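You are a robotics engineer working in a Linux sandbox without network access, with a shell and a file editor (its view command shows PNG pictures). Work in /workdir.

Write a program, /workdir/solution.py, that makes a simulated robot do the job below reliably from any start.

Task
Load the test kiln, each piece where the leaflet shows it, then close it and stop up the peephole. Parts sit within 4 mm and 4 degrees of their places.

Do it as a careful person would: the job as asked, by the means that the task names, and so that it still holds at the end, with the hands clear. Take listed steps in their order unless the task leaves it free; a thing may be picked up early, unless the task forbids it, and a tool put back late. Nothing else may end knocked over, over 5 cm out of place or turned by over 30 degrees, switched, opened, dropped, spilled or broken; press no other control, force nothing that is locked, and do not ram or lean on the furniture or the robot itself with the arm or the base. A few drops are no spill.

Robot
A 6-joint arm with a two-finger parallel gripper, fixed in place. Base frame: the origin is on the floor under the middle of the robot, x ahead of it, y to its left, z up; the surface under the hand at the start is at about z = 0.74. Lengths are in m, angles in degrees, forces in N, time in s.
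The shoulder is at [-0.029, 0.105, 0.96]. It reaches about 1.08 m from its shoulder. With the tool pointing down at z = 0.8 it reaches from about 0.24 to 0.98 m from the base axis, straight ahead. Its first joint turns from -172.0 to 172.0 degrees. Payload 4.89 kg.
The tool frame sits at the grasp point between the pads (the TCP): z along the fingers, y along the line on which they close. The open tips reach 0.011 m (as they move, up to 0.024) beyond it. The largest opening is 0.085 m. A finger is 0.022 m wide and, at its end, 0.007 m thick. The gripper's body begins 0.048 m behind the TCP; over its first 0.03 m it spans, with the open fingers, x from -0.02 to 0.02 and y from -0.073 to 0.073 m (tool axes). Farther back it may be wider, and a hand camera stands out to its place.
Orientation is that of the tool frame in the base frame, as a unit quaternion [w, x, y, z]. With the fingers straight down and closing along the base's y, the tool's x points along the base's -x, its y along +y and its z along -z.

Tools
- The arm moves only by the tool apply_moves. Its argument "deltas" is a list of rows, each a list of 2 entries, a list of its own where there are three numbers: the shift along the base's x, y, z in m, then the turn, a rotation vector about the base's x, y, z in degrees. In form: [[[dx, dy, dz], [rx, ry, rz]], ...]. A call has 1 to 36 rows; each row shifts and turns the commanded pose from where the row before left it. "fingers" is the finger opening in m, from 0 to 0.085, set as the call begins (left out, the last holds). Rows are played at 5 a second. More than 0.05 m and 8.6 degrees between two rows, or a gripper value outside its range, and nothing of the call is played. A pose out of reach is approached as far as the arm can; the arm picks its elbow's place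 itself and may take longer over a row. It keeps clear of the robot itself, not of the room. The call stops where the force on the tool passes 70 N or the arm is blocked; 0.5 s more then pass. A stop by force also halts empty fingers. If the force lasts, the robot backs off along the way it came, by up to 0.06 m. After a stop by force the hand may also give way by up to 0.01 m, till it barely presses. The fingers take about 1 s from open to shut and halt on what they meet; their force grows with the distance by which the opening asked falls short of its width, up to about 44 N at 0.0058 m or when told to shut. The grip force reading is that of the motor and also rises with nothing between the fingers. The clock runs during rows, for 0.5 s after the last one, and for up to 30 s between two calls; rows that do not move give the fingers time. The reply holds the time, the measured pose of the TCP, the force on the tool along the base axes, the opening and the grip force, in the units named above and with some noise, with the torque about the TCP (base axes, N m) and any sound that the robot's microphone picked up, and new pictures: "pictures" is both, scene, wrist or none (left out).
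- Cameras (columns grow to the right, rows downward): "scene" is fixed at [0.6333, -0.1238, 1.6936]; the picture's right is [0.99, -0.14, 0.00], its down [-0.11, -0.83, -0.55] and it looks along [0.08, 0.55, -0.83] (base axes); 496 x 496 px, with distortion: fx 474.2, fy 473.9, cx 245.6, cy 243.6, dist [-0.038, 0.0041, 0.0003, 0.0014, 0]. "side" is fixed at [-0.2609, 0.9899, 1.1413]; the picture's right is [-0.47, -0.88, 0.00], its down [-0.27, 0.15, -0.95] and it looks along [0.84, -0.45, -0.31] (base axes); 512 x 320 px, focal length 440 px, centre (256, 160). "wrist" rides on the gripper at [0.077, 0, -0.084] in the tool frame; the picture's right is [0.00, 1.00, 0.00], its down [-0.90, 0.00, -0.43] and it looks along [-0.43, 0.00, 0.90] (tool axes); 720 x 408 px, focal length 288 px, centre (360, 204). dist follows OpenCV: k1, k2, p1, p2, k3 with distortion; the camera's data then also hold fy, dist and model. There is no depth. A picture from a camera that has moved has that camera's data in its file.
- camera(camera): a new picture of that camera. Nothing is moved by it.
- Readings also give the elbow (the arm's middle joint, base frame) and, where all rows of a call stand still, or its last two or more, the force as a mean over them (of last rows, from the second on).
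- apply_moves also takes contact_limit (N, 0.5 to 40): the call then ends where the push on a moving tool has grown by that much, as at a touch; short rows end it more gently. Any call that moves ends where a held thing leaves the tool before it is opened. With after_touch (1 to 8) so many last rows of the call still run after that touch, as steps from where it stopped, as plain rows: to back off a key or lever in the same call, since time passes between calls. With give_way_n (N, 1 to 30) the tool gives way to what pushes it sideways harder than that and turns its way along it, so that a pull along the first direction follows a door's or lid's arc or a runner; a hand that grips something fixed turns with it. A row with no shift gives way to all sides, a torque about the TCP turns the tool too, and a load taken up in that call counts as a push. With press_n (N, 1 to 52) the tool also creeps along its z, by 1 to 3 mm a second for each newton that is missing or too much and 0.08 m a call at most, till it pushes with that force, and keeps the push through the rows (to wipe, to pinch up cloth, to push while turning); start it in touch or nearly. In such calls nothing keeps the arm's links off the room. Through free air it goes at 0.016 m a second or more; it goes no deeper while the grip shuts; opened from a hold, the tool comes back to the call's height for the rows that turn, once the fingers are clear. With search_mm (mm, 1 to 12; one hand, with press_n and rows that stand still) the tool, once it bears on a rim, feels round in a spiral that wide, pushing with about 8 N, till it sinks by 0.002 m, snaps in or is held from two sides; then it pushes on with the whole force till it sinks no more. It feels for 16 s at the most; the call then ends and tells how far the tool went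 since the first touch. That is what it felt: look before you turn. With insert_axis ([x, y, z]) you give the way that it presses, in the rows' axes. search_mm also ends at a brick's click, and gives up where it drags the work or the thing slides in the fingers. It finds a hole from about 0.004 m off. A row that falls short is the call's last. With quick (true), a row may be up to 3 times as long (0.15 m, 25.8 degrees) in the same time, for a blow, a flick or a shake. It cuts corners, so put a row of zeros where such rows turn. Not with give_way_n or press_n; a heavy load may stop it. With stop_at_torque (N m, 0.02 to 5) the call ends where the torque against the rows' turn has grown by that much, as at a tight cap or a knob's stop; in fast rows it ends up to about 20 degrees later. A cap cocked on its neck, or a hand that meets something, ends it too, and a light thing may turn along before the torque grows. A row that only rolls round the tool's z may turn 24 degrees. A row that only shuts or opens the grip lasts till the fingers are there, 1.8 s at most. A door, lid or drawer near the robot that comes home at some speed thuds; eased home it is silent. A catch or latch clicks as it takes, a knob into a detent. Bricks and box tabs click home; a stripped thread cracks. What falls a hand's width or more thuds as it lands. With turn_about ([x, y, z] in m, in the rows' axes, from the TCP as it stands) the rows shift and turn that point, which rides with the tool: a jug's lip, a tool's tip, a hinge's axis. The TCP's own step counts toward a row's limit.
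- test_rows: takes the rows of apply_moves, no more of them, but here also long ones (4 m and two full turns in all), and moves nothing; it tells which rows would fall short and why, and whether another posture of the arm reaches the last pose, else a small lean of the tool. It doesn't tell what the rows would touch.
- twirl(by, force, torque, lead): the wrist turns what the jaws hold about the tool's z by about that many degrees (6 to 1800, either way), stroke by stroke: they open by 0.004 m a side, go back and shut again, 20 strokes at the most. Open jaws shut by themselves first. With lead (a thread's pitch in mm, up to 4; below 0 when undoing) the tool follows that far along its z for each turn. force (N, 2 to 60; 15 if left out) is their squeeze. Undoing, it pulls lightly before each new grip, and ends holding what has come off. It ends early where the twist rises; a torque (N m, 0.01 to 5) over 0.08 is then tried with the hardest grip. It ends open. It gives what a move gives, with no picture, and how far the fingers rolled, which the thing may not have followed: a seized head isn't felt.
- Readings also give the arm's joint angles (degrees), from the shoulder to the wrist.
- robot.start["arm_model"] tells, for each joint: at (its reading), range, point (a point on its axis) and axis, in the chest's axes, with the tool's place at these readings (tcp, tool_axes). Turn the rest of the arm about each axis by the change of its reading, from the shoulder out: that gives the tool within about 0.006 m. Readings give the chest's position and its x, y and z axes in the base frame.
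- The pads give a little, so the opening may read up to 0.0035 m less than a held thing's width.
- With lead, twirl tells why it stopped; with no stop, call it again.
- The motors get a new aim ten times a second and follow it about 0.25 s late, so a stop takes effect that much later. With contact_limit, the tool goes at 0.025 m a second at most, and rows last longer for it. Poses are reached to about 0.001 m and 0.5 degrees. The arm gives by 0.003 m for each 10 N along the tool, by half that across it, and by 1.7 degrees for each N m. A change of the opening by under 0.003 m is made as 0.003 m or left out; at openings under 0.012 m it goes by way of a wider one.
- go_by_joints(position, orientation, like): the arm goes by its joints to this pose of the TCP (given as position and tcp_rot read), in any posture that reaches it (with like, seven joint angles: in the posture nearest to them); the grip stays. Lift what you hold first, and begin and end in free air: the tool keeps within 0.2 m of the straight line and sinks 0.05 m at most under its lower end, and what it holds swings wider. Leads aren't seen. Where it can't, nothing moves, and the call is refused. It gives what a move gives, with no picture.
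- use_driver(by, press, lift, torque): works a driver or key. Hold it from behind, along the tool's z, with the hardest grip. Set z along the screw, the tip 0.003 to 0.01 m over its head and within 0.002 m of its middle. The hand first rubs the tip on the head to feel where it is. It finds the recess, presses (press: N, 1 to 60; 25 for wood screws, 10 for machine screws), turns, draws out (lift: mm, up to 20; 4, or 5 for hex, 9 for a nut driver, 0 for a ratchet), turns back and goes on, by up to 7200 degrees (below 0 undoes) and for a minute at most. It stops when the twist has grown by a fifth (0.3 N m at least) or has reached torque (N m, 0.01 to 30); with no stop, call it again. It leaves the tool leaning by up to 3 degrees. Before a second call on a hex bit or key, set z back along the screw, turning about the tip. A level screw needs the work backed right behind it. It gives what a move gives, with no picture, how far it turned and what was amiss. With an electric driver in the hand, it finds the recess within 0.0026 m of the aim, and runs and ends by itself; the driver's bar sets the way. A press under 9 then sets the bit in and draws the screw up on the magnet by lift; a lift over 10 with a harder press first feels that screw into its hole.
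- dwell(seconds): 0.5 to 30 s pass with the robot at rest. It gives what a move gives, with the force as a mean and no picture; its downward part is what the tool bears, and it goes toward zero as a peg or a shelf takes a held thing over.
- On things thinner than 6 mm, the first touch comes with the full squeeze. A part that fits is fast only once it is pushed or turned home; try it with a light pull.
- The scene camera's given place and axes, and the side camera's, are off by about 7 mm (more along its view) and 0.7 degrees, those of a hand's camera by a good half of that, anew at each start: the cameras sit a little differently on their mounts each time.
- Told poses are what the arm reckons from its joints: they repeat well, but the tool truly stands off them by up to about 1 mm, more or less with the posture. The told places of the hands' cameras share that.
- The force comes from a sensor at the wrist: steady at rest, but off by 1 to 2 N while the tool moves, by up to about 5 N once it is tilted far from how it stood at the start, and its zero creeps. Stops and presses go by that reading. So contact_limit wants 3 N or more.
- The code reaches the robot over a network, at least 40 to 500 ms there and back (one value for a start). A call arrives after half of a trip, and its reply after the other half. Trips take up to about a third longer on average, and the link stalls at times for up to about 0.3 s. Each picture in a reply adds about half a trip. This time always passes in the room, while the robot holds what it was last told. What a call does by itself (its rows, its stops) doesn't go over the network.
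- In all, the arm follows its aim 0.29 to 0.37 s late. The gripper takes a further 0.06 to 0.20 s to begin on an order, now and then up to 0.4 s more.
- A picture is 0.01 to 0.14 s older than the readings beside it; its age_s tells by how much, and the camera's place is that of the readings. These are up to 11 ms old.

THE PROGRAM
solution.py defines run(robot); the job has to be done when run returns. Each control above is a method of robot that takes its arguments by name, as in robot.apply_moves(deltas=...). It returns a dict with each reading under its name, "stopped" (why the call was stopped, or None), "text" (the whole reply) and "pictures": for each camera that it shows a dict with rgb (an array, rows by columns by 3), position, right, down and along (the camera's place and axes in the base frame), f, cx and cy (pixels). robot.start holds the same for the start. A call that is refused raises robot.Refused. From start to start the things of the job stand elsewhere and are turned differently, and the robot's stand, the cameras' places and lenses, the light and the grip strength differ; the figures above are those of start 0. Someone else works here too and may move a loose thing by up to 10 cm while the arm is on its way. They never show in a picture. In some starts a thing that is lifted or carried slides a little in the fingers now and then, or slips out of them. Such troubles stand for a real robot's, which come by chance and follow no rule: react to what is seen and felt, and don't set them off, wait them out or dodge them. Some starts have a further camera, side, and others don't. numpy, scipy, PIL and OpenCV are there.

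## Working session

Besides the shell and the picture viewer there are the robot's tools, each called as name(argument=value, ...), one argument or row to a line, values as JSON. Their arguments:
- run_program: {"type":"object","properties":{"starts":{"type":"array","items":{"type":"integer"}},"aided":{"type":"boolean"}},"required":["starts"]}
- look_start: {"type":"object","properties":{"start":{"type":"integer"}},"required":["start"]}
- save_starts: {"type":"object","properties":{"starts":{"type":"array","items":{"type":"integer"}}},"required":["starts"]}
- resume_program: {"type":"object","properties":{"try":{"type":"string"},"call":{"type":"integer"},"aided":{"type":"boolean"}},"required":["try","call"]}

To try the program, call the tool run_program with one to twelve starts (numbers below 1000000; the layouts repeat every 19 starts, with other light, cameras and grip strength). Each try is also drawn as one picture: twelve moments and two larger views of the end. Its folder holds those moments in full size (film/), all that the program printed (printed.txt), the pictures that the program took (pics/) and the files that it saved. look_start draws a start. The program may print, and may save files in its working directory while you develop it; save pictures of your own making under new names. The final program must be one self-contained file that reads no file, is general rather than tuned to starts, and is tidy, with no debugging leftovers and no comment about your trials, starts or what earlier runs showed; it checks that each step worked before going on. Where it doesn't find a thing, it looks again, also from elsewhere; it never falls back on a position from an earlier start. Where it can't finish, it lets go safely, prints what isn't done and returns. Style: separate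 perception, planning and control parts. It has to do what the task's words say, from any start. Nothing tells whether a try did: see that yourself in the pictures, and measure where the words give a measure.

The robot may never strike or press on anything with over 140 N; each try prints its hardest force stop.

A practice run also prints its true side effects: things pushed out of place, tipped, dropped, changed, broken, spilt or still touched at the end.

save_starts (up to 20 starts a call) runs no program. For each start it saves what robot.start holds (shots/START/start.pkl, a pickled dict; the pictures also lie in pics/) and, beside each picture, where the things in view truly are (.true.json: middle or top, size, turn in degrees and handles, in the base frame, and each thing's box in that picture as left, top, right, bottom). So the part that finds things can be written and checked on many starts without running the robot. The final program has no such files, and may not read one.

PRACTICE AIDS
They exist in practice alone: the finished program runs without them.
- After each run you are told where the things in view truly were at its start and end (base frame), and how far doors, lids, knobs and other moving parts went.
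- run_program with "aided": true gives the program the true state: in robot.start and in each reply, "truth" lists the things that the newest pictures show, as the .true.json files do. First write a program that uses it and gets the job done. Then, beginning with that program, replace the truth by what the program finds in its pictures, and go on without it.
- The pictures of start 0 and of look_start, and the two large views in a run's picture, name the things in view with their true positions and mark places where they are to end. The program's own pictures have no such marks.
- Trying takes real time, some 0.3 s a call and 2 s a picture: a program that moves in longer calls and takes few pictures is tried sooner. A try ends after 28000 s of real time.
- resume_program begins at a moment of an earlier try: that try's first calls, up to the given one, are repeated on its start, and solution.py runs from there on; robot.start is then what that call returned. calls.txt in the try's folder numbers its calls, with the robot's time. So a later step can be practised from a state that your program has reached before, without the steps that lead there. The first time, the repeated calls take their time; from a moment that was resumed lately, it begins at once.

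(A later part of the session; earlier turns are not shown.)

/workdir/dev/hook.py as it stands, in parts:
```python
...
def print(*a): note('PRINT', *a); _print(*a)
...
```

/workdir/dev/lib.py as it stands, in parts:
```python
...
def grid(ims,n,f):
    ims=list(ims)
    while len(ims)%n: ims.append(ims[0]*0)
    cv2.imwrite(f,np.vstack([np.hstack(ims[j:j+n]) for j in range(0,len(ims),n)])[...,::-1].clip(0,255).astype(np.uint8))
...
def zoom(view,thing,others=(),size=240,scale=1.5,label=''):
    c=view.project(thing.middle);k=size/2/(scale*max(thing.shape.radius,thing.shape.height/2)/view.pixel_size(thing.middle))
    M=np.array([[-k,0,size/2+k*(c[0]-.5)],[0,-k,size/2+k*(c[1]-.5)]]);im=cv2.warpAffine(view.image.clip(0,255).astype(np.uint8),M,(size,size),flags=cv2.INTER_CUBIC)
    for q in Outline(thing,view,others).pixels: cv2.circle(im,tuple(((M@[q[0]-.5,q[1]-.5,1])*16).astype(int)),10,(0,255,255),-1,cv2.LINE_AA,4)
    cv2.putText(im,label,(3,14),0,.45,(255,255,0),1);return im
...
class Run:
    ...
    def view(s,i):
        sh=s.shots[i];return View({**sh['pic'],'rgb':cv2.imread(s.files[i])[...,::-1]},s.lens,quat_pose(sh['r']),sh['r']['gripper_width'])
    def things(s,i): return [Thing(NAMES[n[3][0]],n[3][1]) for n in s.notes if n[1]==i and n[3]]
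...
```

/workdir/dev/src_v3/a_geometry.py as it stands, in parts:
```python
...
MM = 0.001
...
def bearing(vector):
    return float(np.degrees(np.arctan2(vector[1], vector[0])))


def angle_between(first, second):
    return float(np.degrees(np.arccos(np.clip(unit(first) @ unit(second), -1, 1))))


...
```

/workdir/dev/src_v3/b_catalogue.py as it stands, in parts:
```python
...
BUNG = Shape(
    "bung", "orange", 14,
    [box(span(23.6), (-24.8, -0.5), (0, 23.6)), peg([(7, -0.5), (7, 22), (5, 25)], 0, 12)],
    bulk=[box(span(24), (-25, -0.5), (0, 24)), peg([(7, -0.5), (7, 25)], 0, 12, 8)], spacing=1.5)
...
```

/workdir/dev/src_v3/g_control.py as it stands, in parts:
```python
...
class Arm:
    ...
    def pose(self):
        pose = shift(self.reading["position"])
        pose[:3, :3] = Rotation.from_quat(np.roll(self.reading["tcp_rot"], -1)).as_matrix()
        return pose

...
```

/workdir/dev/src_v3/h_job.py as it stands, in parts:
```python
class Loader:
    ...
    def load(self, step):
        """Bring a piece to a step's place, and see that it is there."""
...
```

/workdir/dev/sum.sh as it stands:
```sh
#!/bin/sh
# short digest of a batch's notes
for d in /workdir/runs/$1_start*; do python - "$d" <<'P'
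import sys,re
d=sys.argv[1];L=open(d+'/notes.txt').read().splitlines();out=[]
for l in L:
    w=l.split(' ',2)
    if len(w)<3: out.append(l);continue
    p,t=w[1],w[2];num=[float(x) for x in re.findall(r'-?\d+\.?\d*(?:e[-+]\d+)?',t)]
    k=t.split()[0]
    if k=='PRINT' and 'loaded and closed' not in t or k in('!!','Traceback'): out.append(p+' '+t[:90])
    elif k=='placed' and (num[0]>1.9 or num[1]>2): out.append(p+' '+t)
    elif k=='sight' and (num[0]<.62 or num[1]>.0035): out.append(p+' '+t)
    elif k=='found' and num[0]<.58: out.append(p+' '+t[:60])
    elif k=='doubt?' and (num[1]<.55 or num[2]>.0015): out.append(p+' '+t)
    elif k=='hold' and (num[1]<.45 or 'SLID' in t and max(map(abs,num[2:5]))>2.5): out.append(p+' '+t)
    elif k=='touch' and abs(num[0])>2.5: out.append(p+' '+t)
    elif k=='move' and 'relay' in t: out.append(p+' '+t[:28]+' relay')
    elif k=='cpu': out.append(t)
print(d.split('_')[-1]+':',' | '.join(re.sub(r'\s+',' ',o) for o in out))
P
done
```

run_program(
  starts=[229,230,231,232,233,234,235,236,237,238,239,240],
  aided=true,
)

```text
start 229: the program ran to its end; ended at 866 s after 315 calls; force stops 0; side effects: none; picture: runs/035_start229/film.png
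truly, at the start (base frame, m): kiln prop middle [0.284, 0.848, 0.759], turned -43.0 degrees; kiln shelf middle [0.344, 0.685, 0.744], turned -48.0 degrees; kiln prop middle [0.26, 0.782, 0.759], turned 143.0 degrees; kiln shelf middle [0.416, 0.621, 0.744], turned -46.0 degrees; pink unfired dish middle [0.544, 0.446, 0.751], turned -59.0 degrees; yellow unfired dish middle [0.767, 0.366, 0.751], turned 135.0 degrees; blue unfired cup middle [0.641, 0.36, 0.759], turned 73.0 degrees; green unfired vase middle [0.721, 0.453, 0.761], turned 24.0 degrees; purple unfired bowl middle [0.794, 0.491, 0.754], turned -21.0 degrees; witness cone pack middle [0.828, 0.245, 0.758], turned -54.0 degrees; kiln wall section middle [0.431, 0.883, 0.795], turned -42.0 degrees; kiln lid middle [0.963, 0.311, 0.766], turned 55.0 degrees; peephole bung middle [0.839, 0.568, 0.752], turned 53.0 degrees
truly, at the end (base frame, m): kiln prop middle [0.572, 0.559, 0.802], turned -45.0 degrees; kiln shelf middle [0.632, 0.569, 0.825], turned -45.0 degrees; kiln prop middle [0.644, 0.63, 0.802], turned -45.0 degrees; kiln shelf middle [0.583, 0.619, 0.825], turned -45.0 degrees; pink unfired dish middle [0.586, 0.616, 0.794], turned -60.0 degrees; yellow unfired dish middle [0.629, 0.572, 0.794], turned 135.0 degrees; blue unfired cup middle [0.606, 0.642, 0.849], turned 17.0 degrees; green unfired vase middle [0.655, 0.592, 0.851], turned 45.0 degrees; purple unfired bowl middle [0.56, 0.595, 0.844], turned 19.0 degrees; witness cone pack middle [0.609, 0.546, 0.848], turned -45.0 degrees; kiln wall section middle [0.609, 0.594, 0.83], turned -45.0 degrees; kiln lid middle [0.608, 0.594, 0.904], turned 46.0 degrees; peephole bung middle [0.565, 0.502, 0.848], turned -45.0 degrees; test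 kiln leaflet middle [0.811, 0.86, 0.873], turned -48.0 degrees
green vase: the fingers did not shut on the piece
The kiln is loaded and closed, and the peephole is stopped.

start 230: the program ran to its end; ended at 717 s after 293 calls; force stops 0; side effects: none; picture: runs/035_start230/film.png
truly, at the start (base frame, m): kiln prop middle [0.23, 0.721, 0.759], turned -30.0 degrees; kiln shelf middle [0.386, 0.714, 0.744], turned -32.0 degrees; kiln prop middle [0.312, 0.805, 0.759], turned 127.0 degrees; kiln shelf middle [0.444, 0.616, 0.744], turned -19.0 degrees; pink unfired dish middle [0.549, 0.44, 0.751], turned -22.0 degrees; yellow unfired dish middle [0.761, 0.4, 0.751], turned -86.0 degrees; blue unfired cup middle [0.614, 0.374, 0.759], turned -101.0 degrees; green unfired vase middle [0.783, 0.213, 0.761], turned -120.0 degrees; purple unfired bowl middle [0.842, 0.48, 0.754], turned -67.0 degrees; witness cone pack middle [0.946, 0.159, 0.758], turned 60.0 degrees; kiln wall section middle [0.521, 0.93, 0.795], turned -37.0 degrees; kiln lid middle [0.963, 0.356, 0.766], turned -48.0 degrees; peephole bung middle [0.849, 0.137, 0.752], turned 22.0 degrees
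truly, at the end (base frame, m): kiln prop middle [0.608, 0.523, 0.802], turned 135.0 degrees; kiln shelf middle [0.668, 0.534, 0.825], turned -45.0 degrees; kiln prop middle [0.679, 0.595, 0.802], turned -45.0 degrees; kiln shelf middle [0.619, 0.583, 0.825], turned -45.0 degrees; pink unfired dish middle [0.622, 0.581, 0.794], turned -15.0 degrees; yellow unfired dish middle [0.666, 0.536, 0.794], turned -110.0 degrees; blue unfired cup middle [0.642, 0.607, 0.849], turned -170.0 degrees; green unfired vase middle [0.692, 0.557, 0.851], turned -70.0 degrees; purple unfired bowl middle [0.596, 0.56, 0.844], turned -86.0 degrees; witness cone pack middle [0.646, 0.512, 0.848], turned 135.0 degrees; kiln wall section middle [0.644, 0.559, 0.83], turned -45.0 degrees; kiln lid middle [0.644, 0.558, 0.904], turned -45.0 degrees; peephole bung middle [0.601, 0.465, 0.848], turned -44.0 degrees; test kiln leaflet middle [0.893, 0.77, 0.873], turned -43.0 degrees
wall section: the wall section is not where it was
The kiln is loaded and closed, and the peephole is stopped.

start 231: the program ran to its end; ended at 756 s after 305 calls; force stops 0; side effects: none; picture: runs/035_start231/film.png
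truly, at the start (base frame, m): kiln prop middle [0.247, 0.756, 0.759], turned 121.0 degrees; kiln shelf middle [0.365, 0.702, 0.744], turned -53.0 degrees; kiln prop middle [0.278, 0.861, 0.759], turned 125.0 degrees; kiln shelf middle [0.43, 0.618, 0.744], turned -16.0 degrees; pink unfired dish middle [0.521, 0.421, 0.751], turned 78.0 degrees; yellow unfired dish middle [0.59, 0.346, 0.751], turned -9.0 degrees; blue unfired cup middle [0.684, 0.305, 0.759], turned 160.0 degrees; green unfired vase middle [0.779, 0.499, 0.761], turned 84.0 degrees; purple unfired bowl middle [0.654, 0.414, 0.754], turned 135.0 degrees; witness cone pack middle [0.861, 0.142, 0.758], turned -23.0 degrees; kiln wall section middle [0.435, 0.973, 0.795], turned 90.0 degrees; kiln lid middle [0.901, 0.368, 0.766], turned -44.0 degrees; peephole bung middle [0.813, 0.267, 0.752], turned -142.0 degrees
truly, at the end (base frame, m): kiln prop middle [0.644, 0.63, 0.802], turned -45.0 degrees; kiln shelf middle [0.633, 0.57, 0.825], turned -45.0 degrees; kiln prop middle [0.572, 0.559, 0.802], turned -45.0 degrees; kiln shelf middle [0.583, 0.619, 0.825], turned -45.0 degrees; pink unfired dish middle [0.586, 0.617, 0.794], turned 125.0 degrees; yellow unfired dish middle [0.629, 0.572, 0.794], turned -60.0 degrees; blue unfired cup middle [0.606, 0.642, 0.849], turned 105.0 degrees; green unfired vase middle [0.657, 0.593, 0.851], turned 108.0 degrees; purple unfired bowl middle [0.56, 0.595, 0.844], turned -138.0 degrees; witness cone pack middle [0.609, 0.546, 0.848], turned -45.0 degrees; kiln wall section middle [0.609, 0.594, 0.83], turned -45.0 degrees; kiln lid middle [0.609, 0.594, 0.904], turned -45.0 degrees; peephole bung middle [0.566, 0.5, 0.848], turned -45.0 degrees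; test kiln leaflet middle [0.838, 0.813, 0.873], turned -50.0 degrees
blue cup: the blue cup is not where it was
The kiln is loaded and closed, and the peephole is stopped.

start 232: the program ran to its end; ended at 729 s after 277 calls; force stops 0; side effects: none; picture: runs/035_start232/film.png
truly, at the start (base frame, m): kiln prop middle [0.278, 0.692, 0.759], turned -59.0 degrees; kiln shelf middle [0.419, 0.616, 0.744], turned -41.0 degrees; kiln prop middle [0.361, 0.716, 0.759], turned -37.0 degrees; kiln shelf middle [0.468, 0.515, 0.744], turned 175.0 degrees; pink unfired dish middle [0.554, 0.406, 0.751], turned -164.0 degrees; yellow unfired dish middle [0.609, 0.354, 0.751], turned -77.0 degrees; blue unfired cup middle [0.72, 0.347, 0.759], turned 176.0 degrees; green unfired vase middle [0.83, 0.2, 0.761], turned -52.0 degrees; purple unfired bowl middle [0.793, 0.659, 0.754], turned -15.0 degrees; witness cone pack middle [0.801, 0.136, 0.758], turned 67.0 degrees; kiln wall section middle [0.491, 0.817, 0.795], turned -50.0 degrees; kiln lid middle [1.009, 0.31, 0.766], turned -130.0 degrees; peephole bung middle [0.895, 0.083, 0.752], turned -76.0 degrees
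truly, at the end (base frame, m): kiln prop middle [0.643, 0.488, 0.802], turned 135.0 degrees; kiln shelf middle [0.704, 0.499, 0.825], turned -45.0 degrees; kiln prop middle [0.715, 0.559, 0.802], turned 135.0 degrees; kiln shelf middle [0.654, 0.547, 0.825], turned 135.0 degrees; pink unfired dish middle [0.657, 0.545, 0.794], turned -137.0 degrees; yellow unfired dish middle [0.701, 0.502, 0.794], turned -149.0 degrees; blue unfired cup middle [0.677, 0.572, 0.849], turned 172.0 degrees; green unfired vase middle [0.727, 0.522, 0.851], turned -75.0 degrees; purple unfired bowl middle [0.631, 0.525, 0.844], turned -15.0 degrees; witness cone pack middle [0.68, 0.475, 0.848], turned 135.0 degrees; kiln wall section middle [0.679, 0.524, 0.83], turned -45.0 degrees; kiln lid middle [0.679, 0.523, 0.904], turned -135.0 degrees; peephole bung middle [0.636, 0.43, 0.848], turned -45.0 degrees; test kiln leaflet middle [0.874, 0.804, 0.873], turned -45.0 degrees
The kiln is loaded and closed, and the peephole is stopped.

start 233: the program ran to its end; ended at 688 s after 276 calls; force stops 0; side effects: none; picture: runs/035_start233/film.png
truly, at the start (base frame, m): kiln prop middle [0.243, 0.676, 0.759], turned 39.0 degrees; kiln shelf middle [0.308, 0.642, 0.744], turned -41.0 degrees; kiln prop middle [0.139, 0.771, 0.759], turned -77.0 degrees; kiln shelf middle [0.364, 0.571, 0.744], turned -48.0 degrees; pink unfired dish middle [0.912, 0.181, 0.751], turned -148.0 degrees; yellow unfired dish middle [0.737, 0.485, 0.751], turned 144.0 degrees; blue unfired cup middle [0.785, 0.098, 0.759], turned 142.0 degrees; green unfired vase middle [0.458, 0.461, 0.761], turned 72.0 degrees; purple unfired bowl middle [0.71, 0.262, 0.754], turned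 -26.0 degrees; witness cone pack middle [0.612, 0.334, 0.758], turned -113.0 degrees; kiln wall section middle [0.378, 0.923, 0.795], turned 72.0 degrees; kiln lid middle [0.846, 0.361, 0.766], turned -35.0 degrees; peephole bung middle [0.529, 0.368, 0.752], turned 43.0 degrees
truly, at the end (base frame, m): kiln prop middle [0.608, 0.595, 0.802], turned -45.0 degrees; kiln shelf middle [0.597, 0.534, 0.825], turned -45.0 degrees; kiln prop middle [0.536, 0.523, 0.802], turned 135.0 degrees; kiln shelf middle [0.547, 0.583, 0.825], turned -45.0 degrees; pink unfired dish middle [0.551, 0.581, 0.794], turned -61.0 degrees; yellow unfired dish middle [0.595, 0.537, 0.794], turned 138.0 degrees; blue unfired cup middle [0.571, 0.608, 0.849], turned 122.0 degrees; green unfired vase middle [0.621, 0.558, 0.851], turned 68.0 degrees; purple unfired bowl middle [0.524, 0.56, 0.844], turned -75.0 degrees; witness cone pack middle [0.572, 0.509, 0.848], turned -45.0 degrees; kiln wall section middle [0.573, 0.559, 0.83], turned -45.0 degrees; kiln lid middle [0.572, 0.559, 0.904], turned -45.0 degrees; peephole bung middle [0.53, 0.465, 0.848], turned -45.0 degrees; test kiln leaflet middle [0.737, 0.747, 0.873], turned -37.0 degrees
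The kiln is loaded and closed, and the peephole is stopped.

start 234: the program ran to its end; ended at 760 s after 311 calls; force stops 0; side effects: none; picture: runs/035_start234/film.png
truly, at the start (base frame, m): kiln prop middle [0.191, 0.754, 0.759], turned -40.0 degrees; kiln shelf middle [0.329, 0.698, 0.744], turned -52.0 degrees; kiln prop middle [0.242, 0.815, 0.759], turned 147.0 degrees; kiln shelf middle [0.403, 0.554, 0.744], turned 63.0 degrees; pink unfired dish middle [0.519, 0.465, 0.751], turned 103.0 degrees; yellow unfired dish middle [0.603, 0.38, 0.751], turned 51.0 degrees; blue unfired cup middle [0.734, 0.395, 0.759], turned 0.0 degrees; green unfired vase middle [0.712, 0.709, 0.761], turned 57.0 degrees; purple unfired bowl middle [0.785, 0.241, 0.754], turned -158.0 degrees; witness cone pack middle [0.783, 0.473, 0.758], turned -168.0 degrees; kiln wall section middle [0.451, 0.854, 0.795], turned -39.0 degrees; kiln lid middle [0.948, 0.325, 0.766], turned 45.0 degrees; peephole bung middle [0.644, 0.441, 0.752], turned -45.0 degrees
truly, at the end (base frame, m): kiln prop middle [0.573, 0.558, 0.802], turned 135.0 degrees; kiln shelf middle [0.633, 0.569, 0.825], turned -45.0 degrees; kiln prop middle [0.643, 0.63, 0.802], turned -45.0 degrees; kiln shelf middle [0.583, 0.619, 0.825], turned 135.0 degrees; pink unfired dish middle [0.586, 0.616, 0.794], turned 106.0 degrees; yellow unfired dish middle [0.63, 0.572, 0.794], turned -19.0 degrees; blue unfired cup middle [0.607, 0.642, 0.849], turned -56.0 degrees; green unfired vase middle [0.657, 0.593, 0.851], turned 90.0 degrees; purple unfired bowl middle [0.56, 0.595, 0.844], turned -118.0 degrees; witness cone pack middle [0.61, 0.546, 0.848], turned 135.0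 degrees; kiln wall section middle [0.608, 0.595, 0.83], turned -45.0 degrees; kiln lid middle [0.607, 0.595, 0.904], turned 45.0 degrees; peephole bung middle [0.565, 0.501, 0.848], turned -45.0 degrees
lid: a move was stopped in row 6: the held thing left the tool
The kiln is loaded and closed, and the peephole is stopped.

start 235: the program ran to its end; ended at 806 s after 305 calls; force stops 0; side effects: none; picture: runs/035_start235/film.png
truly, at the start (base frame, m): kiln prop middle [0.119, 0.641, 0.759], turned -42.0 degrees; kiln shelf middle [0.2, 0.689, 0.744], turned 59.0 degrees; kiln prop middle [0.092, 0.822, 0.759], turned -13.0 degrees; kiln shelf middle [0.306, 0.614, 0.744], turned -57.0 degrees; pink unfired dish middle [0.5, 0.274, 0.751], turned -69.0 degrees; yellow unfired dish middle [0.372, 0.391, 0.751], turned 7.0 degrees; blue unfired cup middle [0.633, 0.17, 0.759], turned 170.0 degrees; green unfired vase middle [0.667, 0.539, 0.761], turned 152.0 degrees; purple unfired bowl middle [0.3, 0.464, 0.754], turned -114.0 degrees; witness cone pack middle [0.66, 0.094, 0.758], turned 13.0 degrees; kiln wall section middle [0.309, 0.904, 0.795], turned 145.0 degrees; kiln lid middle [0.733, 0.346, 0.766], turned -60.0 degrees; peephole bung middle [0.85, 0.209, 0.752], turned -83.0 degrees
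truly, at the end (base frame, m): kiln prop middle [0.503, 0.559, 0.802], turned 135.0 degrees; kiln shelf middle [0.491, 0.498, 0.825], turned -44.0 degrees; kiln prop middle [0.431, 0.488, 0.802], turned -45.0 degrees; kiln shelf middle [0.441, 0.547, 0.825], turned -45.0 degrees; pink unfired dish middle [0.445, 0.545, 0.794], turned -13.0 degrees; yellow unfired dish middle [0.489, 0.501, 0.794], turned -43.0 degrees; blue unfired cup middle [0.465, 0.571, 0.849], turned 153.0 degrees; green unfired vase middle [0.515, 0.521, 0.851], turned 91.0 degrees; purple unfired bowl middle [0.418, 0.524, 0.844], turned -89.0 degrees; witness cone pack middle [0.469, 0.475, 0.848], turned 135.0 degrees; kiln wall section middle [0.467, 0.524, 0.83], turned -45.0 degrees; kiln lid middle [0.465, 0.524, 0.904], turned -45.0 degrees; peephole bung middle [0.423, 0.43, 0.848], turned -45.0 degrees; test kiln leaflet middle [0.691, 0.743, 0.873], turned -39.0 degrees
green vase: the green vase is not where it was
The kiln is loaded and closed, and the peephole is stopped.

start 236: the program ran to its end; ended at 707 s after 303 calls; force stops 0; side effects: none; picture: runs/035_start236/film.png
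truly, at the start (base frame, m): kiln prop middle [0.254, 0.719, 0.759], turned -20.0 degrees; kiln shelf middle [0.385, 0.689, 0.744], turned -41.0 degrees; kiln prop middle [0.299, 0.835, 0.759], turned -50.0 degrees; kiln shelf middle [0.442, 0.622, 0.744], turned -48.0 degrees; pink unfired dish middle [0.502, 0.465, 0.751], turned 115.0 degrees; yellow unfired dish middle [0.957, 0.128, 0.751], turned -14.0 degrees; blue unfired cup middle [0.726, 0.383, 0.759], turned -87.0 degrees; green unfired vase middle [0.747, 0.227, 0.761], turned 20.0 degrees; purple unfired bowl middle [0.853, 0.517, 0.754], turned -84.0 degrees; witness cone pack middle [0.836, 0.201, 0.758], turned 109.0 degrees; kiln wall section middle [0.466, 0.948, 0.795], turned -160.0 degrees; kiln lid middle [0.936, 0.349, 0.766], turned -54.0 degrees; peephole bung middle [0.694, 0.309, 0.752], turned -106.0 degrees
truly, at the end (base frame, m): kiln prop middle [0.679, 0.595, 0.802], turned -45.0 degrees; kiln shelf middle [0.669, 0.534, 0.825], turned -45.0 degrees; kiln prop middle [0.608, 0.523, 0.802], turned 135.0 degrees; kiln shelf middle [0.618, 0.583, 0.825], turned -45.0 degrees; pink unfired dish middle [0.622, 0.581, 0.794], turned 105.0 degrees; yellow unfired dish middle [0.666, 0.536, 0.794], turned -19.0 degrees; blue unfired cup middle [0.642, 0.606, 0.849], turned -138.0 degrees; green unfired vase middle [0.692, 0.557, 0.851], turned 66.0 degrees; purple unfired bowl middle [0.597, 0.56, 0.844], turned -98.0 degrees; witness cone pack middle [0.645, 0.511, 0.848], turned 135.0 degrees; kiln wall section middle [0.644, 0.559, 0.83], turned -45.0 degrees; kiln lid middle [0.643, 0.559, 0.904], turned -45.0 degrees; peephole bung middle [0.6, 0.467, 0.848], turned -45.0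 degrees; test kiln leaflet middle [0.882, 0.776, 0.873], turned -56.0 degrees
The kiln is loaded and closed, and the peephole is stopped.

start 237: the program ran to its end; ended at 910 s after 354 calls; force stops 0; side effects: none; picture: runs/035_start237/film.png
truly, at the start (base frame, m): kiln prop middle [0.424, 0.741, 0.759], turned -60.0 degrees; kiln shelf middle [0.335, 0.682, 0.744], turned 130.0 degrees; kiln prop middle [0.248, 0.754, 0.759], turned -67.0 degrees; kiln shelf middle [0.524, 0.447, 0.744], turned 35.0 degrees; pink unfired dish middle [0.607, 0.371, 0.751], turned 152.0 degrees; yellow unfired dish middle [0.714, 0.309, 0.751], turned 79.0 degrees; blue unfired cup middle [0.775, 0.165, 0.759], turned -88.0 degrees; green unfired vase middle [0.699, 0.428, 0.761], turned -43.0 degrees; purple unfired bowl middle [0.788, 0.623, 0.754], turned -122.0 degrees; witness cone pack middle [0.764, 0.513, 0.758], turned -143.0 degrees; kiln wall section middle [0.493, 0.932, 0.795], turned 56.0 degrees; kiln lid middle [0.892, 0.378, 0.766], turned 150.0 degrees; peephole bung middle [0.732, 0.218, 0.752], turned 99.0 degrees
truly, at the end (base frame, m): kiln prop middle [0.643, 0.631, 0.802], turned 135.0 degrees; kiln shelf middle [0.632, 0.569, 0.825], turned 135.0 degrees; kiln prop middle [0.572, 0.559, 0.802], turned 135.0 degrees; kiln shelf middle [0.583, 0.618, 0.825], turned 135.0 degrees; pink unfired dish middle [0.586, 0.616, 0.794], turned -140.0 degrees; yellow unfired dish middle [0.63, 0.572, 0.794], turned 3.0 degrees; blue unfired cup middle [0.606, 0.643, 0.849], turned -75.0 degrees; green unfired vase middle [0.656, 0.592, 0.851], turned -15.0 degrees; purple unfired bowl middle [0.56, 0.596, 0.844],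 turned -157.0 degrees; witness cone pack middle [0.61, 0.546, 0.848], turned 135.0 degrees; kiln wall section middle [0.608, 0.595, 0.83], turned -45.0 degrees; kiln lid middle [0.607, 0.594, 0.904], turned 135.0 degrees; peephole bung middle [0.565, 0.501, 0.848], turned -45.0 degrees; test kiln leaflet middle [0.849, 0.799, 0.873], turned -42.0 degrees
yellow dish: the fingers did not shut on the piece
shelf: a move was stopped in row 6: the held thing left the tool
bung: the piece does not go home
The kiln is loaded and closed, and the peephole is stopped.

start 238: the program ran to its end; ended at 757 s after 294 calls; force stops 0; side effects: none; picture: runs/035_start238/film.png
truly, at the start (base frame, m): kiln prop middle [0.112, 0.722, 0.759], turned 120.0 degrees; kiln shelf middle [0.253, 0.609, 0.744], turned -28.0 degrees; kiln prop middle [0.181, 0.763, 0.759], turned -39.0 degrees; kiln shelf middle [0.343, 0.55, 0.744], turned 118.0 degrees; pink unfired dish middle [0.476, 0.362, 0.751], turned -5.0 degrees; yellow unfired dish middle [0.701, 0.172, 0.751], turned -59.0 degrees; blue unfired cup middle [0.726, 0.459, 0.759], turned -80.0 degrees; green unfired vase middle [0.426, 0.434, 0.761], turned 103.0 degrees; purple unfired bowl middle [0.566, 0.281, 0.754], turned 98.0 degrees; witness cone pack middle [0.64, 0.233, 0.758], turned 65.0 degrees; kiln wall section middle [0.316, 0.865, 0.795], turned 155.0 degrees; kiln lid middle [0.825, 0.331, 0.766], turned 127.0 degrees; peephole bung middle [0.761, 0.075, 0.752], turned 145.0 degrees
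truly, at the end (base frame, m): kiln prop middle [0.502, 0.488, 0.802], turned -45.0 degrees; kiln shelf middle [0.563, 0.499, 0.825], turned -45.0 degrees; kiln prop middle [0.574, 0.558, 0.802], turned -45.0 degrees; kiln shelf middle [0.512, 0.548, 0.825], turned 135.0 degrees; pink unfired dish middle [0.515, 0.545, 0.794], turned -37.0 degrees; yellow unfired dish middle [0.56, 0.501, 0.794], turned -79.0 degrees; blue unfired cup middle [0.536, 0.571, 0.849], turned -135.0 degrees; green unfired vase middle [0.586, 0.523, 0.851], turned 88.0 degrees; purple unfired bowl middle [0.489, 0.525, 0.844], turned 160.0 degrees; witness cone pack middle [0.539, 0.476, 0.848], turned 135.0 degrees; kiln wall section middle [0.539, 0.523, 0.83], turned -45.0 degrees; kiln lid middle [0.538, 0.523, 0.904], turned 135.0 degrees; peephole bung middle [0.495, 0.431, 0.848], turned -45.0 degrees; test kiln leaflet middle [0.723, 0.717, 0.873], turned -45.0 degrees
shelf: the fingers did not shut on the piece
The kiln is loaded and closed, and the peephole is stopped.

start 239: the program ran to its end; ended at 788 s after 296 calls; force stops 0; side effects: none; picture: runs/035_start239/film.png
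truly, at the start (base frame, m): kiln prop middle [0.784, 0.004, 0.759], turned 29.0 degrees; kiln shelf middle [0.615, -0.212, 0.744], turned -125.0 degrees; kiln prop middle [0.696, -0.261, 0.759], turned -136.0 degrees; kiln shelf middle [0.462, -0.307, 0.744], turned -54.0 degrees; pink unfired dish middle [0.345, -0.399, 0.751], turned 60.0 degrees; yellow unfired dish middle [0.114, -0.702, 0.751], turned -37.0 degrees; blue unfired cup middle [0.325, -0.493, 0.759], turned 54.0 degrees; green unfired vase middle [0.244, -0.5, 0.761], turned 133.0 degrees; purple unfired bowl middle [0.608, -0.607, 0.754], turned -46.0 degrees; witness cone pack middle [0.259, -0.835, 0.758], turned -67.0 degrees; kiln wall section middle [0.862, -0.311, 0.795], turned 40.0 degrees; kiln lid middle [0.352, -0.712, 0.766], turned -138.0 degrees; peephole bung middle [0.188, -0.615, 0.752], turned -21.0 degrees
truly, at the end (base frame, m): kiln prop middle [0.488, -0.431, 0.802], turned -135.0 degrees; kiln shelf middle [0.499, -0.492, 0.825], turned -135.0 degrees; kiln prop middle [0.559, -0.502, 0.802], turned -135.0 degrees; kiln shelf middle [0.548, -0.442, 0.825], turned 45.0 degrees; pink unfired dish middle [0.545, -0.445, 0.794], turned 67.0 degrees; yellow unfired dish middle [0.501, -0.489, 0.794], turned -23.0 degrees; blue unfired cup middle [0.571, -0.465, 0.849], turned 48.0 degrees; green unfired vase middle [0.522, -0.515, 0.851], turned 120.0 degrees; purple unfired bowl middle [0.525, -0.419, 0.844], turned -34.0 degrees; witness cone pack middle [0.475, -0.468, 0.848], turned 45.0 degrees; kiln wall section middle [0.524, -0.467, 0.83], turned -135.0 degrees; kiln lid middle [0.525, -0.467, 0.904], turned -135.0 degrees; peephole bung middle [0.431, -0.423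, 0.848], turned -135.0 degrees
green vase: the green vase is not where it was
The kiln is loaded and closed, and the peephole is stopped.

start 240: the program ran to its end; ended at 804 s after 319 calls; force stops 0; side effects: none; picture: runs/035_start240/film.png
truly, at the start (base frame, m): kiln prop middle [0.121, 0.667, 0.759], turned 129.0 degrees; kiln shelf middle [0.309, 0.575, 0.744], turned -47.0 degrees; kiln prop middle [0.233, 0.712, 0.759], turned -94.0 degrees; kiln shelf middle [0.401, 0.457, 0.744], turned -150.0 degrees; pink unfired dish middle [0.555, 0.303, 0.751], turned 148.0 degrees; yellow unfired dish middle [0.834, 0.022, 0.751], turned 27.0 degrees; blue unfired cup middle [0.59, 0.227, 0.759], turned 54.0 degrees; green unfired vase middle [0.46, 0.541, 0.761], turned -173.0 degrees; purple unfired bowl middle [0.815, 0.452, 0.754], turned -156.0 degrees; witness cone pack middle [0.907, 0.079, 0.758], turned -90.0 degrees; kiln wall section middle [0.43, 0.753, 0.795], turned -45.0 degrees; kiln lid middle [0.861, 0.241, 0.766], turned -36.0 degrees; peephole bung middle [0.718, 0.117, 0.752], turned -176.0 degrees
truly, at the end (base frame, m): kiln prop middle [0.572, 0.417, 0.802], turned -45.0 degrees; kiln shelf middle [0.632, 0.427, 0.825], turned -45.0 degrees; kiln prop middle [0.644, 0.489, 0.802], turned 135.0 degrees; kiln shelf middle [0.582, 0.477, 0.825], turned 135.0 degrees; pink unfired dish middle [0.585, 0.475, 0.794], turned 119.0 degrees; yellow unfired dish middle [0.63, 0.431, 0.794], turned -18.0 degrees; blue unfired cup middle [0.606, 0.501, 0.849], turned -8.0 degrees; green unfired vase middle [0.656, 0.451, 0.851], turned -121.0 degrees; purple unfired bowl middle [0.561, 0.454, 0.844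], turned 161.0 degrees; witness cone pack middle [0.61, 0.405, 0.848], turned -45.0 degrees; kiln wall section middle [0.609, 0.453, 0.83], turned -45.0 degrees; kiln lid middle [0.608, 0.452, 0.904], turned -45.0 degrees; peephole bung middle [0.565, 0.359, 0.848], turned -45.0 degrees
prop: a move was stopped in row 5: the held thing left the tool
The kiln is loaded and closed, and the peephole is stopped.
```

```bash
cd /workdir; sh dev/sum.sh 035 | cut -c1-900 | head -14; cat dev/end.py | head -30; python dev/end.py 035 | head -14
```

```text
start229: p37 PRINT green vase: the fingers did not shut on the piece | p61 doubt? shelf 4 0.75 [0.0017 0.0865] | p64 hold wall section 0.18 0.75 [-0.5 0.5 4.6] [-0.8 0.3 -0. ] SLID | p71 move bung 12.5 3.0 [ 26. 72 relay | cpu 93 sim 866.1 pictures 84
start230: p21 hold prop 0.44 0.93 [ 0.1 -0.1 5.1] [ 0. -0.4 -0. ] SLID | p31 hold shelf 0.26 0.85 [ 0. -0. 4.4] [ 0. -0.1 0.1] SLID | p57 sight wall section 0.17 [0.0157 1.3362] | p57 PRINT wall section: the wall section is not where it was | cpu 84 sim 716.6 pictures 82
start231: p41 sight blue cup 0.0 [0.0001 0.0013] | p41 PRINT blue cup: the blue cup is not where it was | p61 move wall section 12.4 2.5 [ relay | cpu 92 sim 756.4 pictures 84
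start232: p65 hold lid 0.16 0.78 [8.5 0.8 2.8] [-1.7 -2.9 2. ] SLID | cpu 79 sim 729.0 pictures 75
start233: p13 hold pink dish 0.29 0.79 [-0.6 0.1 -2.7] [-0.1 -0.7 0. ] SLID | p25 hold prop 0.49 0.93 [0.1 0. 3. ] [ 0.1 -0.3 -0.2] SLID | p31 hold shelf 0.17 0.9 [ 0.1 -0. 2.6] [ 0.1 -0.2 -0. ] SLID | p72 placed bung [0.5 3.9] | cpu 83 sim 687.6 pictures 75
start234: p64 !! stopped in row 6: the held thing left the tool; the commanded pose is now the measured  | p64 PRINT lid: a move was stopped in row 6: the held thing left the tool | p75 hold bung 0.21 0.66 [ 7.5 -0.5 -1.7] [ 0. 11.4 -0. ] SLID | p75 touch 6.0 [-5.5, -4.4, -3.5] 24.2 [ 0.1 -6. 1.6] | p76 hold bung 0.58 0.76 [-5.2 0.6 5.5] [-0.3 -7.4 0.3] SLID | p81 doubt? lid 2 0.9 [0.0016 0.3197] | cpu 90 sim 760.0 pictures 85
start235: p28 doubt? prop 2 0.91 [0.0021 0.0675] | p40 sight green vase 0.0 [0.0011 0.0013] | p40 PRINT green vase: the green vase is not where it was | p64 doubt? pink dish 1 0.53 [0.0014 0. ] | p66 hold wall section 0.31 0.37 [ 0.3 0.1 -0.9] [-0.3 0.2 0.1]  | cpu 90 sim 805.3 pictures 85
start236: p28 doubt? prop 2 0.79 [0.0019 0.0501] | p59 move wall section 11.7 2.5 [ relay | cpu 88 sim 707.2 pictures 82
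start237: p15 PRINT yellow dish: the fingers did not shut on the piece | p35 !! stopped in row 6: the held thing left the tool; the commanded pose is now the measured  | p35 PRINT shelf: a move was stopped in row 6: the held thing left the tool | p67 doubt? prop 2 0.54 [0. 0.] | p67 doubt? pink dish 1 0.82 [0.0017 0. ] | p80 touch 23.5 [-3.6, -5.1, -0.4] 23.9 [ -2.2 -23.5 2.1] | p81 !! stopped in row 2: it sank and bears again, or is held from two sides; the commanded pos | p81 touch 8.2 [1.3, 0.2, 0.1] 23.9 [-0.9 -8.2 -1.4] | p82 !! stopped in row 2: it sank and bears again, or is held from two sides; the commanded pos | p82 touch 10.3 [1.3, -0.8, 0.1] 23.9 [ -0.3 -10.3 -2.3] | p82 PRINT bung: the piece does not go home | p83 touch 3.4 [0.9, -0.4, 1.4] 23.9 [ 0.2 -0.2 3.4] | p92 placed bung [2. 0.4] | cpu 97 sim 910.0 pictures 95
start238: p33 PRINT shelf: the fingers did not shut on the piece | p61 doubt? prop 4 0.52 [0. 0.] | p64 hold wall section 0.09 0.73 [ 0.3 0.2 16. ] [-0.8 0.4 -0.2] SLID | cpu 88 sim 756.4 pictures 80
start239: p37 sight green vase 0.0 [0.0011 0.001 ] | p37 PRINT green vase: the green vase is not where it was | p64 hold wall section 0.19 0.68 [0.3 0.4 8.3] [-0.9 0.5 -0.1] SLID | p79 doubt? lid 2 0.85 [0.0018 0.2661] | cpu 93 sim 787.4 pictures 83
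start240: p24 !! stopped in row 5: the held thing left the tool; the commanded pose is now the measured  | p24 PRINT prop: a move was stopped in row 5: the held thing left the tool | p28 move prop 31.2 20 [ 57. 38. relay | p57 hold cone pack 0.31 0.66 [-0.8 -0.1 3. ] [-0.2 4.7 0. ] SLID | p69 hold wall section 0.24 0.54 [2.1 2.7 9. ] [-1.7 1.5 -0. ] SLID | p75 hold lid 0.2 0.75 [0.1 0.6 3.3] [-2.4 -0.2 1.3] SLID | p84 doubt? lid 2 0.78 [0.0017 0.1556] | cpu 99 sim 804.0 pictures 88
# true end state of wall, lid and bung in aided runs
import pickle,glob,sys,re
for d in [x for a in sys.argv[1:] for x in sorted(glob.glob(f'/workdir/runs/{a}_*'))]:
    L=pickle.load(open(d+'/log.pkl','rb'));last={};tilts={}
    for s in L['shots']:
        T=s['truth'] or []
        for t in (T['things'] if isinstance(T,dict) else T): last[t['name']]=t
    sq=[re.sub(r'\s+',' ',n[2][7:]) for n in L['notes'] if n[2].startswith('square')]
    print(d.split('/')[-1],{k.split()[-1]:v.get('tilt') for k,v in last.items() if v.get('tilt')},sq)
035_start229 {'bung': 3} ['-1.7 [ 1.3 -0.6 0.8] [-1.5 0.7 0.4] 3']
035_start230 {'bung': 3} ['-0.8 [ 3. -0.2 1.7] [-0.5 -0.3 -0.6] 3']
035_start231 {'bung': 3} ['-0.3 [2.9 0.6 0.3] [-0.3 0.3 -0.5] 3']
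035_start232 {'bung': 3} ['-1.5 [ 1.9 -0.7 0.9] [-1.4 -0.4 -1. ] 3']
035_start233 {'bung': 3} ['-0.1 [ 3.7 -1.2 0.7] [ 0.1 -0.5 -0.3] 3']
035_start234 {'bung': 3} ['-0.2 [ 1.3 -1.1 0.5] [-0.1 0.2 -0.5] 3']
035_start235 {'bung': 3} ['0.0 [ 2.5 -0.6 0.4] [ 0.1 -0.6 -0.5] 3']
035_start236 {'bung': 3} ['-0.7 [2.6 0.1 0.3] [-0.6 0.3 -1.4] 3']
035_start237 {'bung': 3} ['-1.1 [ 1.2 -0.1 0.3] [-1. -1.6 0. ] 3']
035_start238 {'bung': 3} ['-0.4 [ 1.8 -0.3 0.1] [-0.3 -0.1 -0.6] 3']
035_start239 {'bung': 3} ['-1.1 [ 1.6 -0. 0.7] [-1. 0.7 -0.9] 3']
035_start240 {'bung': 3} ['-0.9 [ 3.5 -0. -0.5] [-1. -0.2 -0.9] 3']
```

```bash
cd /workdir && sed -n '/move wall/,$p' runs/035_start237/notes.txt | cut -c1-200 | head -60; python - <<'E' | head -60
import pickle
L=pickle.load(open('/workdir/runs/035_start237/log.pkl','rb'))
n0=[n[0] for n in L['notes'] if n[2].startswith('touch 23.5')][0]
for n,name,kw,r in L['calls']:
    if n0-6<=n<=n0+14: print(n,len(kw['deltas']),{k:v for k,v in kw.items() if k!='deltas'},r['position'],r['wrist_force'],r['wrist_torque'],(r['stopped'] or '')[:150])
E
```

```text
237 p67 move wall section 6.9 5.2 [ 52.  75.  25. 130.  88.  -3.] 
239 p68 sight wall section 0.83 [0.0011 0.1781]
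243 p68 grip 22.0 25.0 [2.6, 0.6, 3.8] [-0.1 -0.   0.6]
244 p69 hold wall section 0.57 0.83 [ 0. -0. -0.] [-0.2  0.2  0.1] 
247 p70 hold wall section 0.3 0.73 [ 1.4 -0.8  0.8] [ 1.  -0.2 -0.3] SLID
251 p70 touch 0.7 [-2.2, 0.0, -1.3] 22.0 [-0.8  0.2  0.7]
255 p71 sight wall section 0.89 [0.0005 0.2678]
255 p71 placed wall section [0.5 0.3]
259 p73 doubt? wall section 2 0.72 [0. 0.]
259 p73 doubt? purple bowl 2 0.71 [0.0014 0.    ]
259 p73 doubt? cone pack 2 0.76 [0. 0.]
259 p73 doubt? blue cup 2 0.84 [0.0007 0.    ]
259 p73 doubt? green vase 2 0.79 [0. 0.]
259 p73 move lid 0.8 0.2 [ 15.  66.  42. 117.  88. -14.] 
261 p74 sight lid 0.9 [0.0014 0.0384]
265 p74 grip 31.5 24.4 [-0.7, -0.4, 1.4] [ 0.4 -0.   0.5]
266 p75 hold lid 0.56 0.84 [ 0.6 -0.5  0.2] [-0.   0.1 -0.1] 
269 p76 hold lid 0.75 0.75
272 p76 touch -0.2 [-0.1, 0.1, -1.6] 31.5 [ 0.   0.2 -0.2]
276 p77 sight lid 0.79 [0.0012 0.2179]
276 p77 placed lid [1.2 0.2]
276 p77 move bung 5.6 0.5 [  7.  50.  73. 112.  90.  -1.] 
278 p78 sight bung 0.81 [0.001  0.5889]
282 p78 grip 23.9 19.2 [-0.5, 0.2, 0.6] [-0.3  0.5 -0.1]
283 p79 hold bung 0.58 0.78 [-0.7 -0.2  0.9] [ 0.1  2.1 -0.3] 
286 p80 hold bung 0.51 0.88 [-0.2  0.1  2.2] [ -0.2 -12.4   0.2] SLID
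292 p80 touch 23.5 [-3.6, -5.1, -0.4] 23.9 [ -2.2 -23.5   2.1]
295 p81 hold bung 0.86 0.86
300 p81 !! stopped in row 2: it sank and bears again, or is held from two sides; the commanded pose is now the measured one None
300 p81 touch 8.2 [1.3, 0.2, 0.1] 23.9 [-0.9 -8.2 -1.4]
302 p82 hold bung 0.87 0.87
307 p82 !! stopped in row 2: it sank and bears again, or is held from two sides; the commanded pose is now the measured one None
307 p82 touch 10.3 [1.3, -0.8, 0.1] 23.9 [ -0.3 -10.3  -2.3]
308 p82 PRINT bung: the piece does not go home
310 p83 hold bung 0.77 0.77
313 p83 touch 3.4 [0.9, -0.4, 1.4] 23.9 [ 0.2 -0.2  3.4]
317 p84 sight bung 0.9 [0.0005 0.1974]
321 p86 doubt? lid 2 0.67 [0.0011 0.0535]
321 p86 move bung 4.6 0.2 [  15.   43.   88.  126.   82. -122.] 
323 p87 sight bung 0.88 [0.0018 0.2051]
327 p87 grip 23.9 19.5 [0.6, -0.6, 0.5] [-0.5 -0.2  0.3]
328 p88 hold bung 0.68 0.79 [0.3 0.  0.1] [ 0.1  0.7 -0.1] 
331 p89 hold bung 0.83 0.83
337 p89 touch -1.5 [-5.5, -7.6, 0.8] 23.9 [-0.4  1.5  0.5]
350 p92 sight bung 0.71 [0.002 0.367]
350 p92 square -1.1 [ 1.2 -0.1  0.3] [-1.  -1.6  0. ] 3
350 p92 placed bung [2.  0.4]
354 p94 doubt? bung 1 0.83 [0. 0.]
354 p94 doubt? lid 2 0.75 [0. 0.]
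354 p94 PRINT The kiln is loaded and closed, and the peephole is stopped.
354 p94 cpu 97 sim 910.0 pictures 95
286 1 {'pictures': 'wrist'} [0.5207, 0.4553, 0.865] [0.4, 0.4, 0.0] [-0.09, 0.06, 0.0] 
287 4 {} [0.5184, 0.4523, 0.8625] [1.1, 0.3, 0.0] [-0.1, 0.15, 0.01] 
288 4 {'contact_limit': 8} [0.5297, 0.4639, 0.8621] [1.5, 0.1, 0.2] [-0.1, 0.21, 0.02] 
289 36 {'contact_limit': 8, 'give_way_n': 1} [0.5332, 0.4682, 0.8616] [1.2, -0.7, -0.3] [-0.01, 0.2, 0.05] 
290 36 {'contact_limit': 8, 'give_way_n': 1} [0.5327, 0.4688, 0.8619] [1.0, -0.6, -0.3] [-0.04, 0.19, 0.02] 
291 36 {'contact_limit': 8, 'give_way_n': 1} [0.5316, 0.4695, 0.8644] [-1.2, -2.8, -0.4] [-0.07, 0.24, 0.04] 
292 36 {'contact_limit': 8, 'give_way_n': 1} [0.5322, 0.4693, 0.8642] [-3.6, -5.1, -0.4] [-0.04, 0.23, 0.04] 
293 3 {} [0.5186, 0.4559, 0.8642] [2.2, 0.3, 0.2] [-0.11, 0.31, 0.02] 
294 1 {} [0.5168, 0.4539, 0.8636] [1.9, 0.4, 0.3] [-0.12, 0.28, 0.02] 
295 1 {'pictures': 'wrist'} [0.5168, 0.4539, 0.8637] [1.9, 0.5, -0.2] [-0.11, 0.25, 0.02] 
296 1 {} [0.5187, 0.4521, 0.8623] [1.8, 0.5, -0.1] [-0.11, 0.25, 0.01] 
297 4 {'contact_limit': 8} [0.5299, 0.4636, 0.8624] [1.5, -0.6, 0.0] [0.02, 0.18, 0.03] 
298 36 {'contact_limit': 8, 'give_way_n': 1} [0.5332, 0.4684, 0.8634] [-1.6, -2.7, 0.1] [-0.04, 0.24, 0.03] 
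299 36 {'contact_limit': 8, 'give_way_n': 1} [0.5337, 0.4682, 0.8627] [-3.9, -5.2, -0.1] [0.01, 0.26, 0.09] 
300 2 {'press_n': 6, 'search_mm': 5, 'insert_axis': [0.7044037103771532, 0.7097995581588195, 0.0]} [0.5439, 0.4792, 0.8607] [1.3, 0.2, 0.1] [-0.12, 0.27, 0.02] stopped in row 2: it sank and bears again, or is held from two sides; the commanded pose is now the measured one
301 4 {} [0.5179, 0.4532, 0.8603] [1.8, 0.3, -0.3] [-0.08, 0.23, 0.02] 
302 1 {'pictures': 'wrist'} [0.5179, 0.4532, 0.8602] [1.8, 0.1, -0.2] [-0.06, 0.23, 0.02] 
303 1 {} [0.519, 0.4525, 0.8622] [1.6, 0.2, -0.3] [-0.07, 0.21, 0.02] 
304 4 {'contact_limit': 8} [0.5302, 0.4634, 0.862] [1.3, -0.2, 0.2] [-0.04, 0.17, 0.02] 
305 36 {'contact_limit': 8, 'give_way_n': 1} [0.5335, 0.4676, 0.8633] [-1.1, -4.0, 0.5] [-0.05, 0.21, -0.02] 
306 36 {'contact_limit': 8, 'give_way_n': 1} [0.5332, 0.4685, 0.8626] [-3.6, -5.7, 0.5] [-0.1, 0.23, 0.0] 
```

```bash
cd /workdir && cat > dev/t57.py <<'E'
exec(open('/workdir/dev/lib.py').read())
R=Run(sys.argv[1])
for i in map(int,sys.argv[2:]):
    T=R.shots[i]['truth'];T=T['things'] if isinstance(T,dict) else T
    b=[t for t in T if 'bung' in t['name']];k=R.scene[0]
    for t in R.things(i):
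        if t.shape is BUNG and b: print(i,'true-believed (kiln mm)',((np.array(b[0]['centre'])-t.middle)@k.pose[:3,:3]/MM).round(1),'tilt',b[0].get('tilt'),round(angle_between(t.pose[:3,2],Z),1),'yaw',b[0]['yaw'],round(bearing(t.pose[:,0]),1),'peg z',round(np.degrees(t.pose[2,1]),1), b[0].keys() if i==int(sys.argv[2]) else '')
ims=[zoom(R.view(i),[t for t in R.things(i) if t.shape is BUNG][0],size=360,scale=1.8,label=str(i)) for i in map(int,sys.argv[2:])]
grid(ims,3,'/workdir/view/a.png')
E
python dev/t57.py 035_start237 78 79 80 81 82 83 | head
```

```text
78 true-believed (kiln mm) [-0.2  0.4  0.6] tilt 0 0.0 yaw 99.0 99.0 peg z 0.0 dict_keys(['name', 'centre', 'size', 'yaw', 'tilt', 'foot_top_z'])
79 true-believed (kiln mm) [-0.2  0.   1.8] tilt 0 2.1 yaw 100.0 99.6 peg z 2.1 
80 true-believed (kiln mm) [-0.   1.1  1.8] tilt 4 10.3 yaw -45.0 -44.7 peg z -10.3 
81 true-believed (kiln mm) [-0.4  0.8  2. ] tilt 7 1.0 yaw -45.0 -44.6 peg z 1.0 
82 true-believed (kiln mm) [-0.4  0.7  1.8] tilt 6 0.1 yaw -45.0 -45.2 peg z 0.1 
83 true-believed (kiln mm) [-0.5  0.6  1.9] tilt 8 2.1 yaw 47.0 46.5 peg z 2.1 
```

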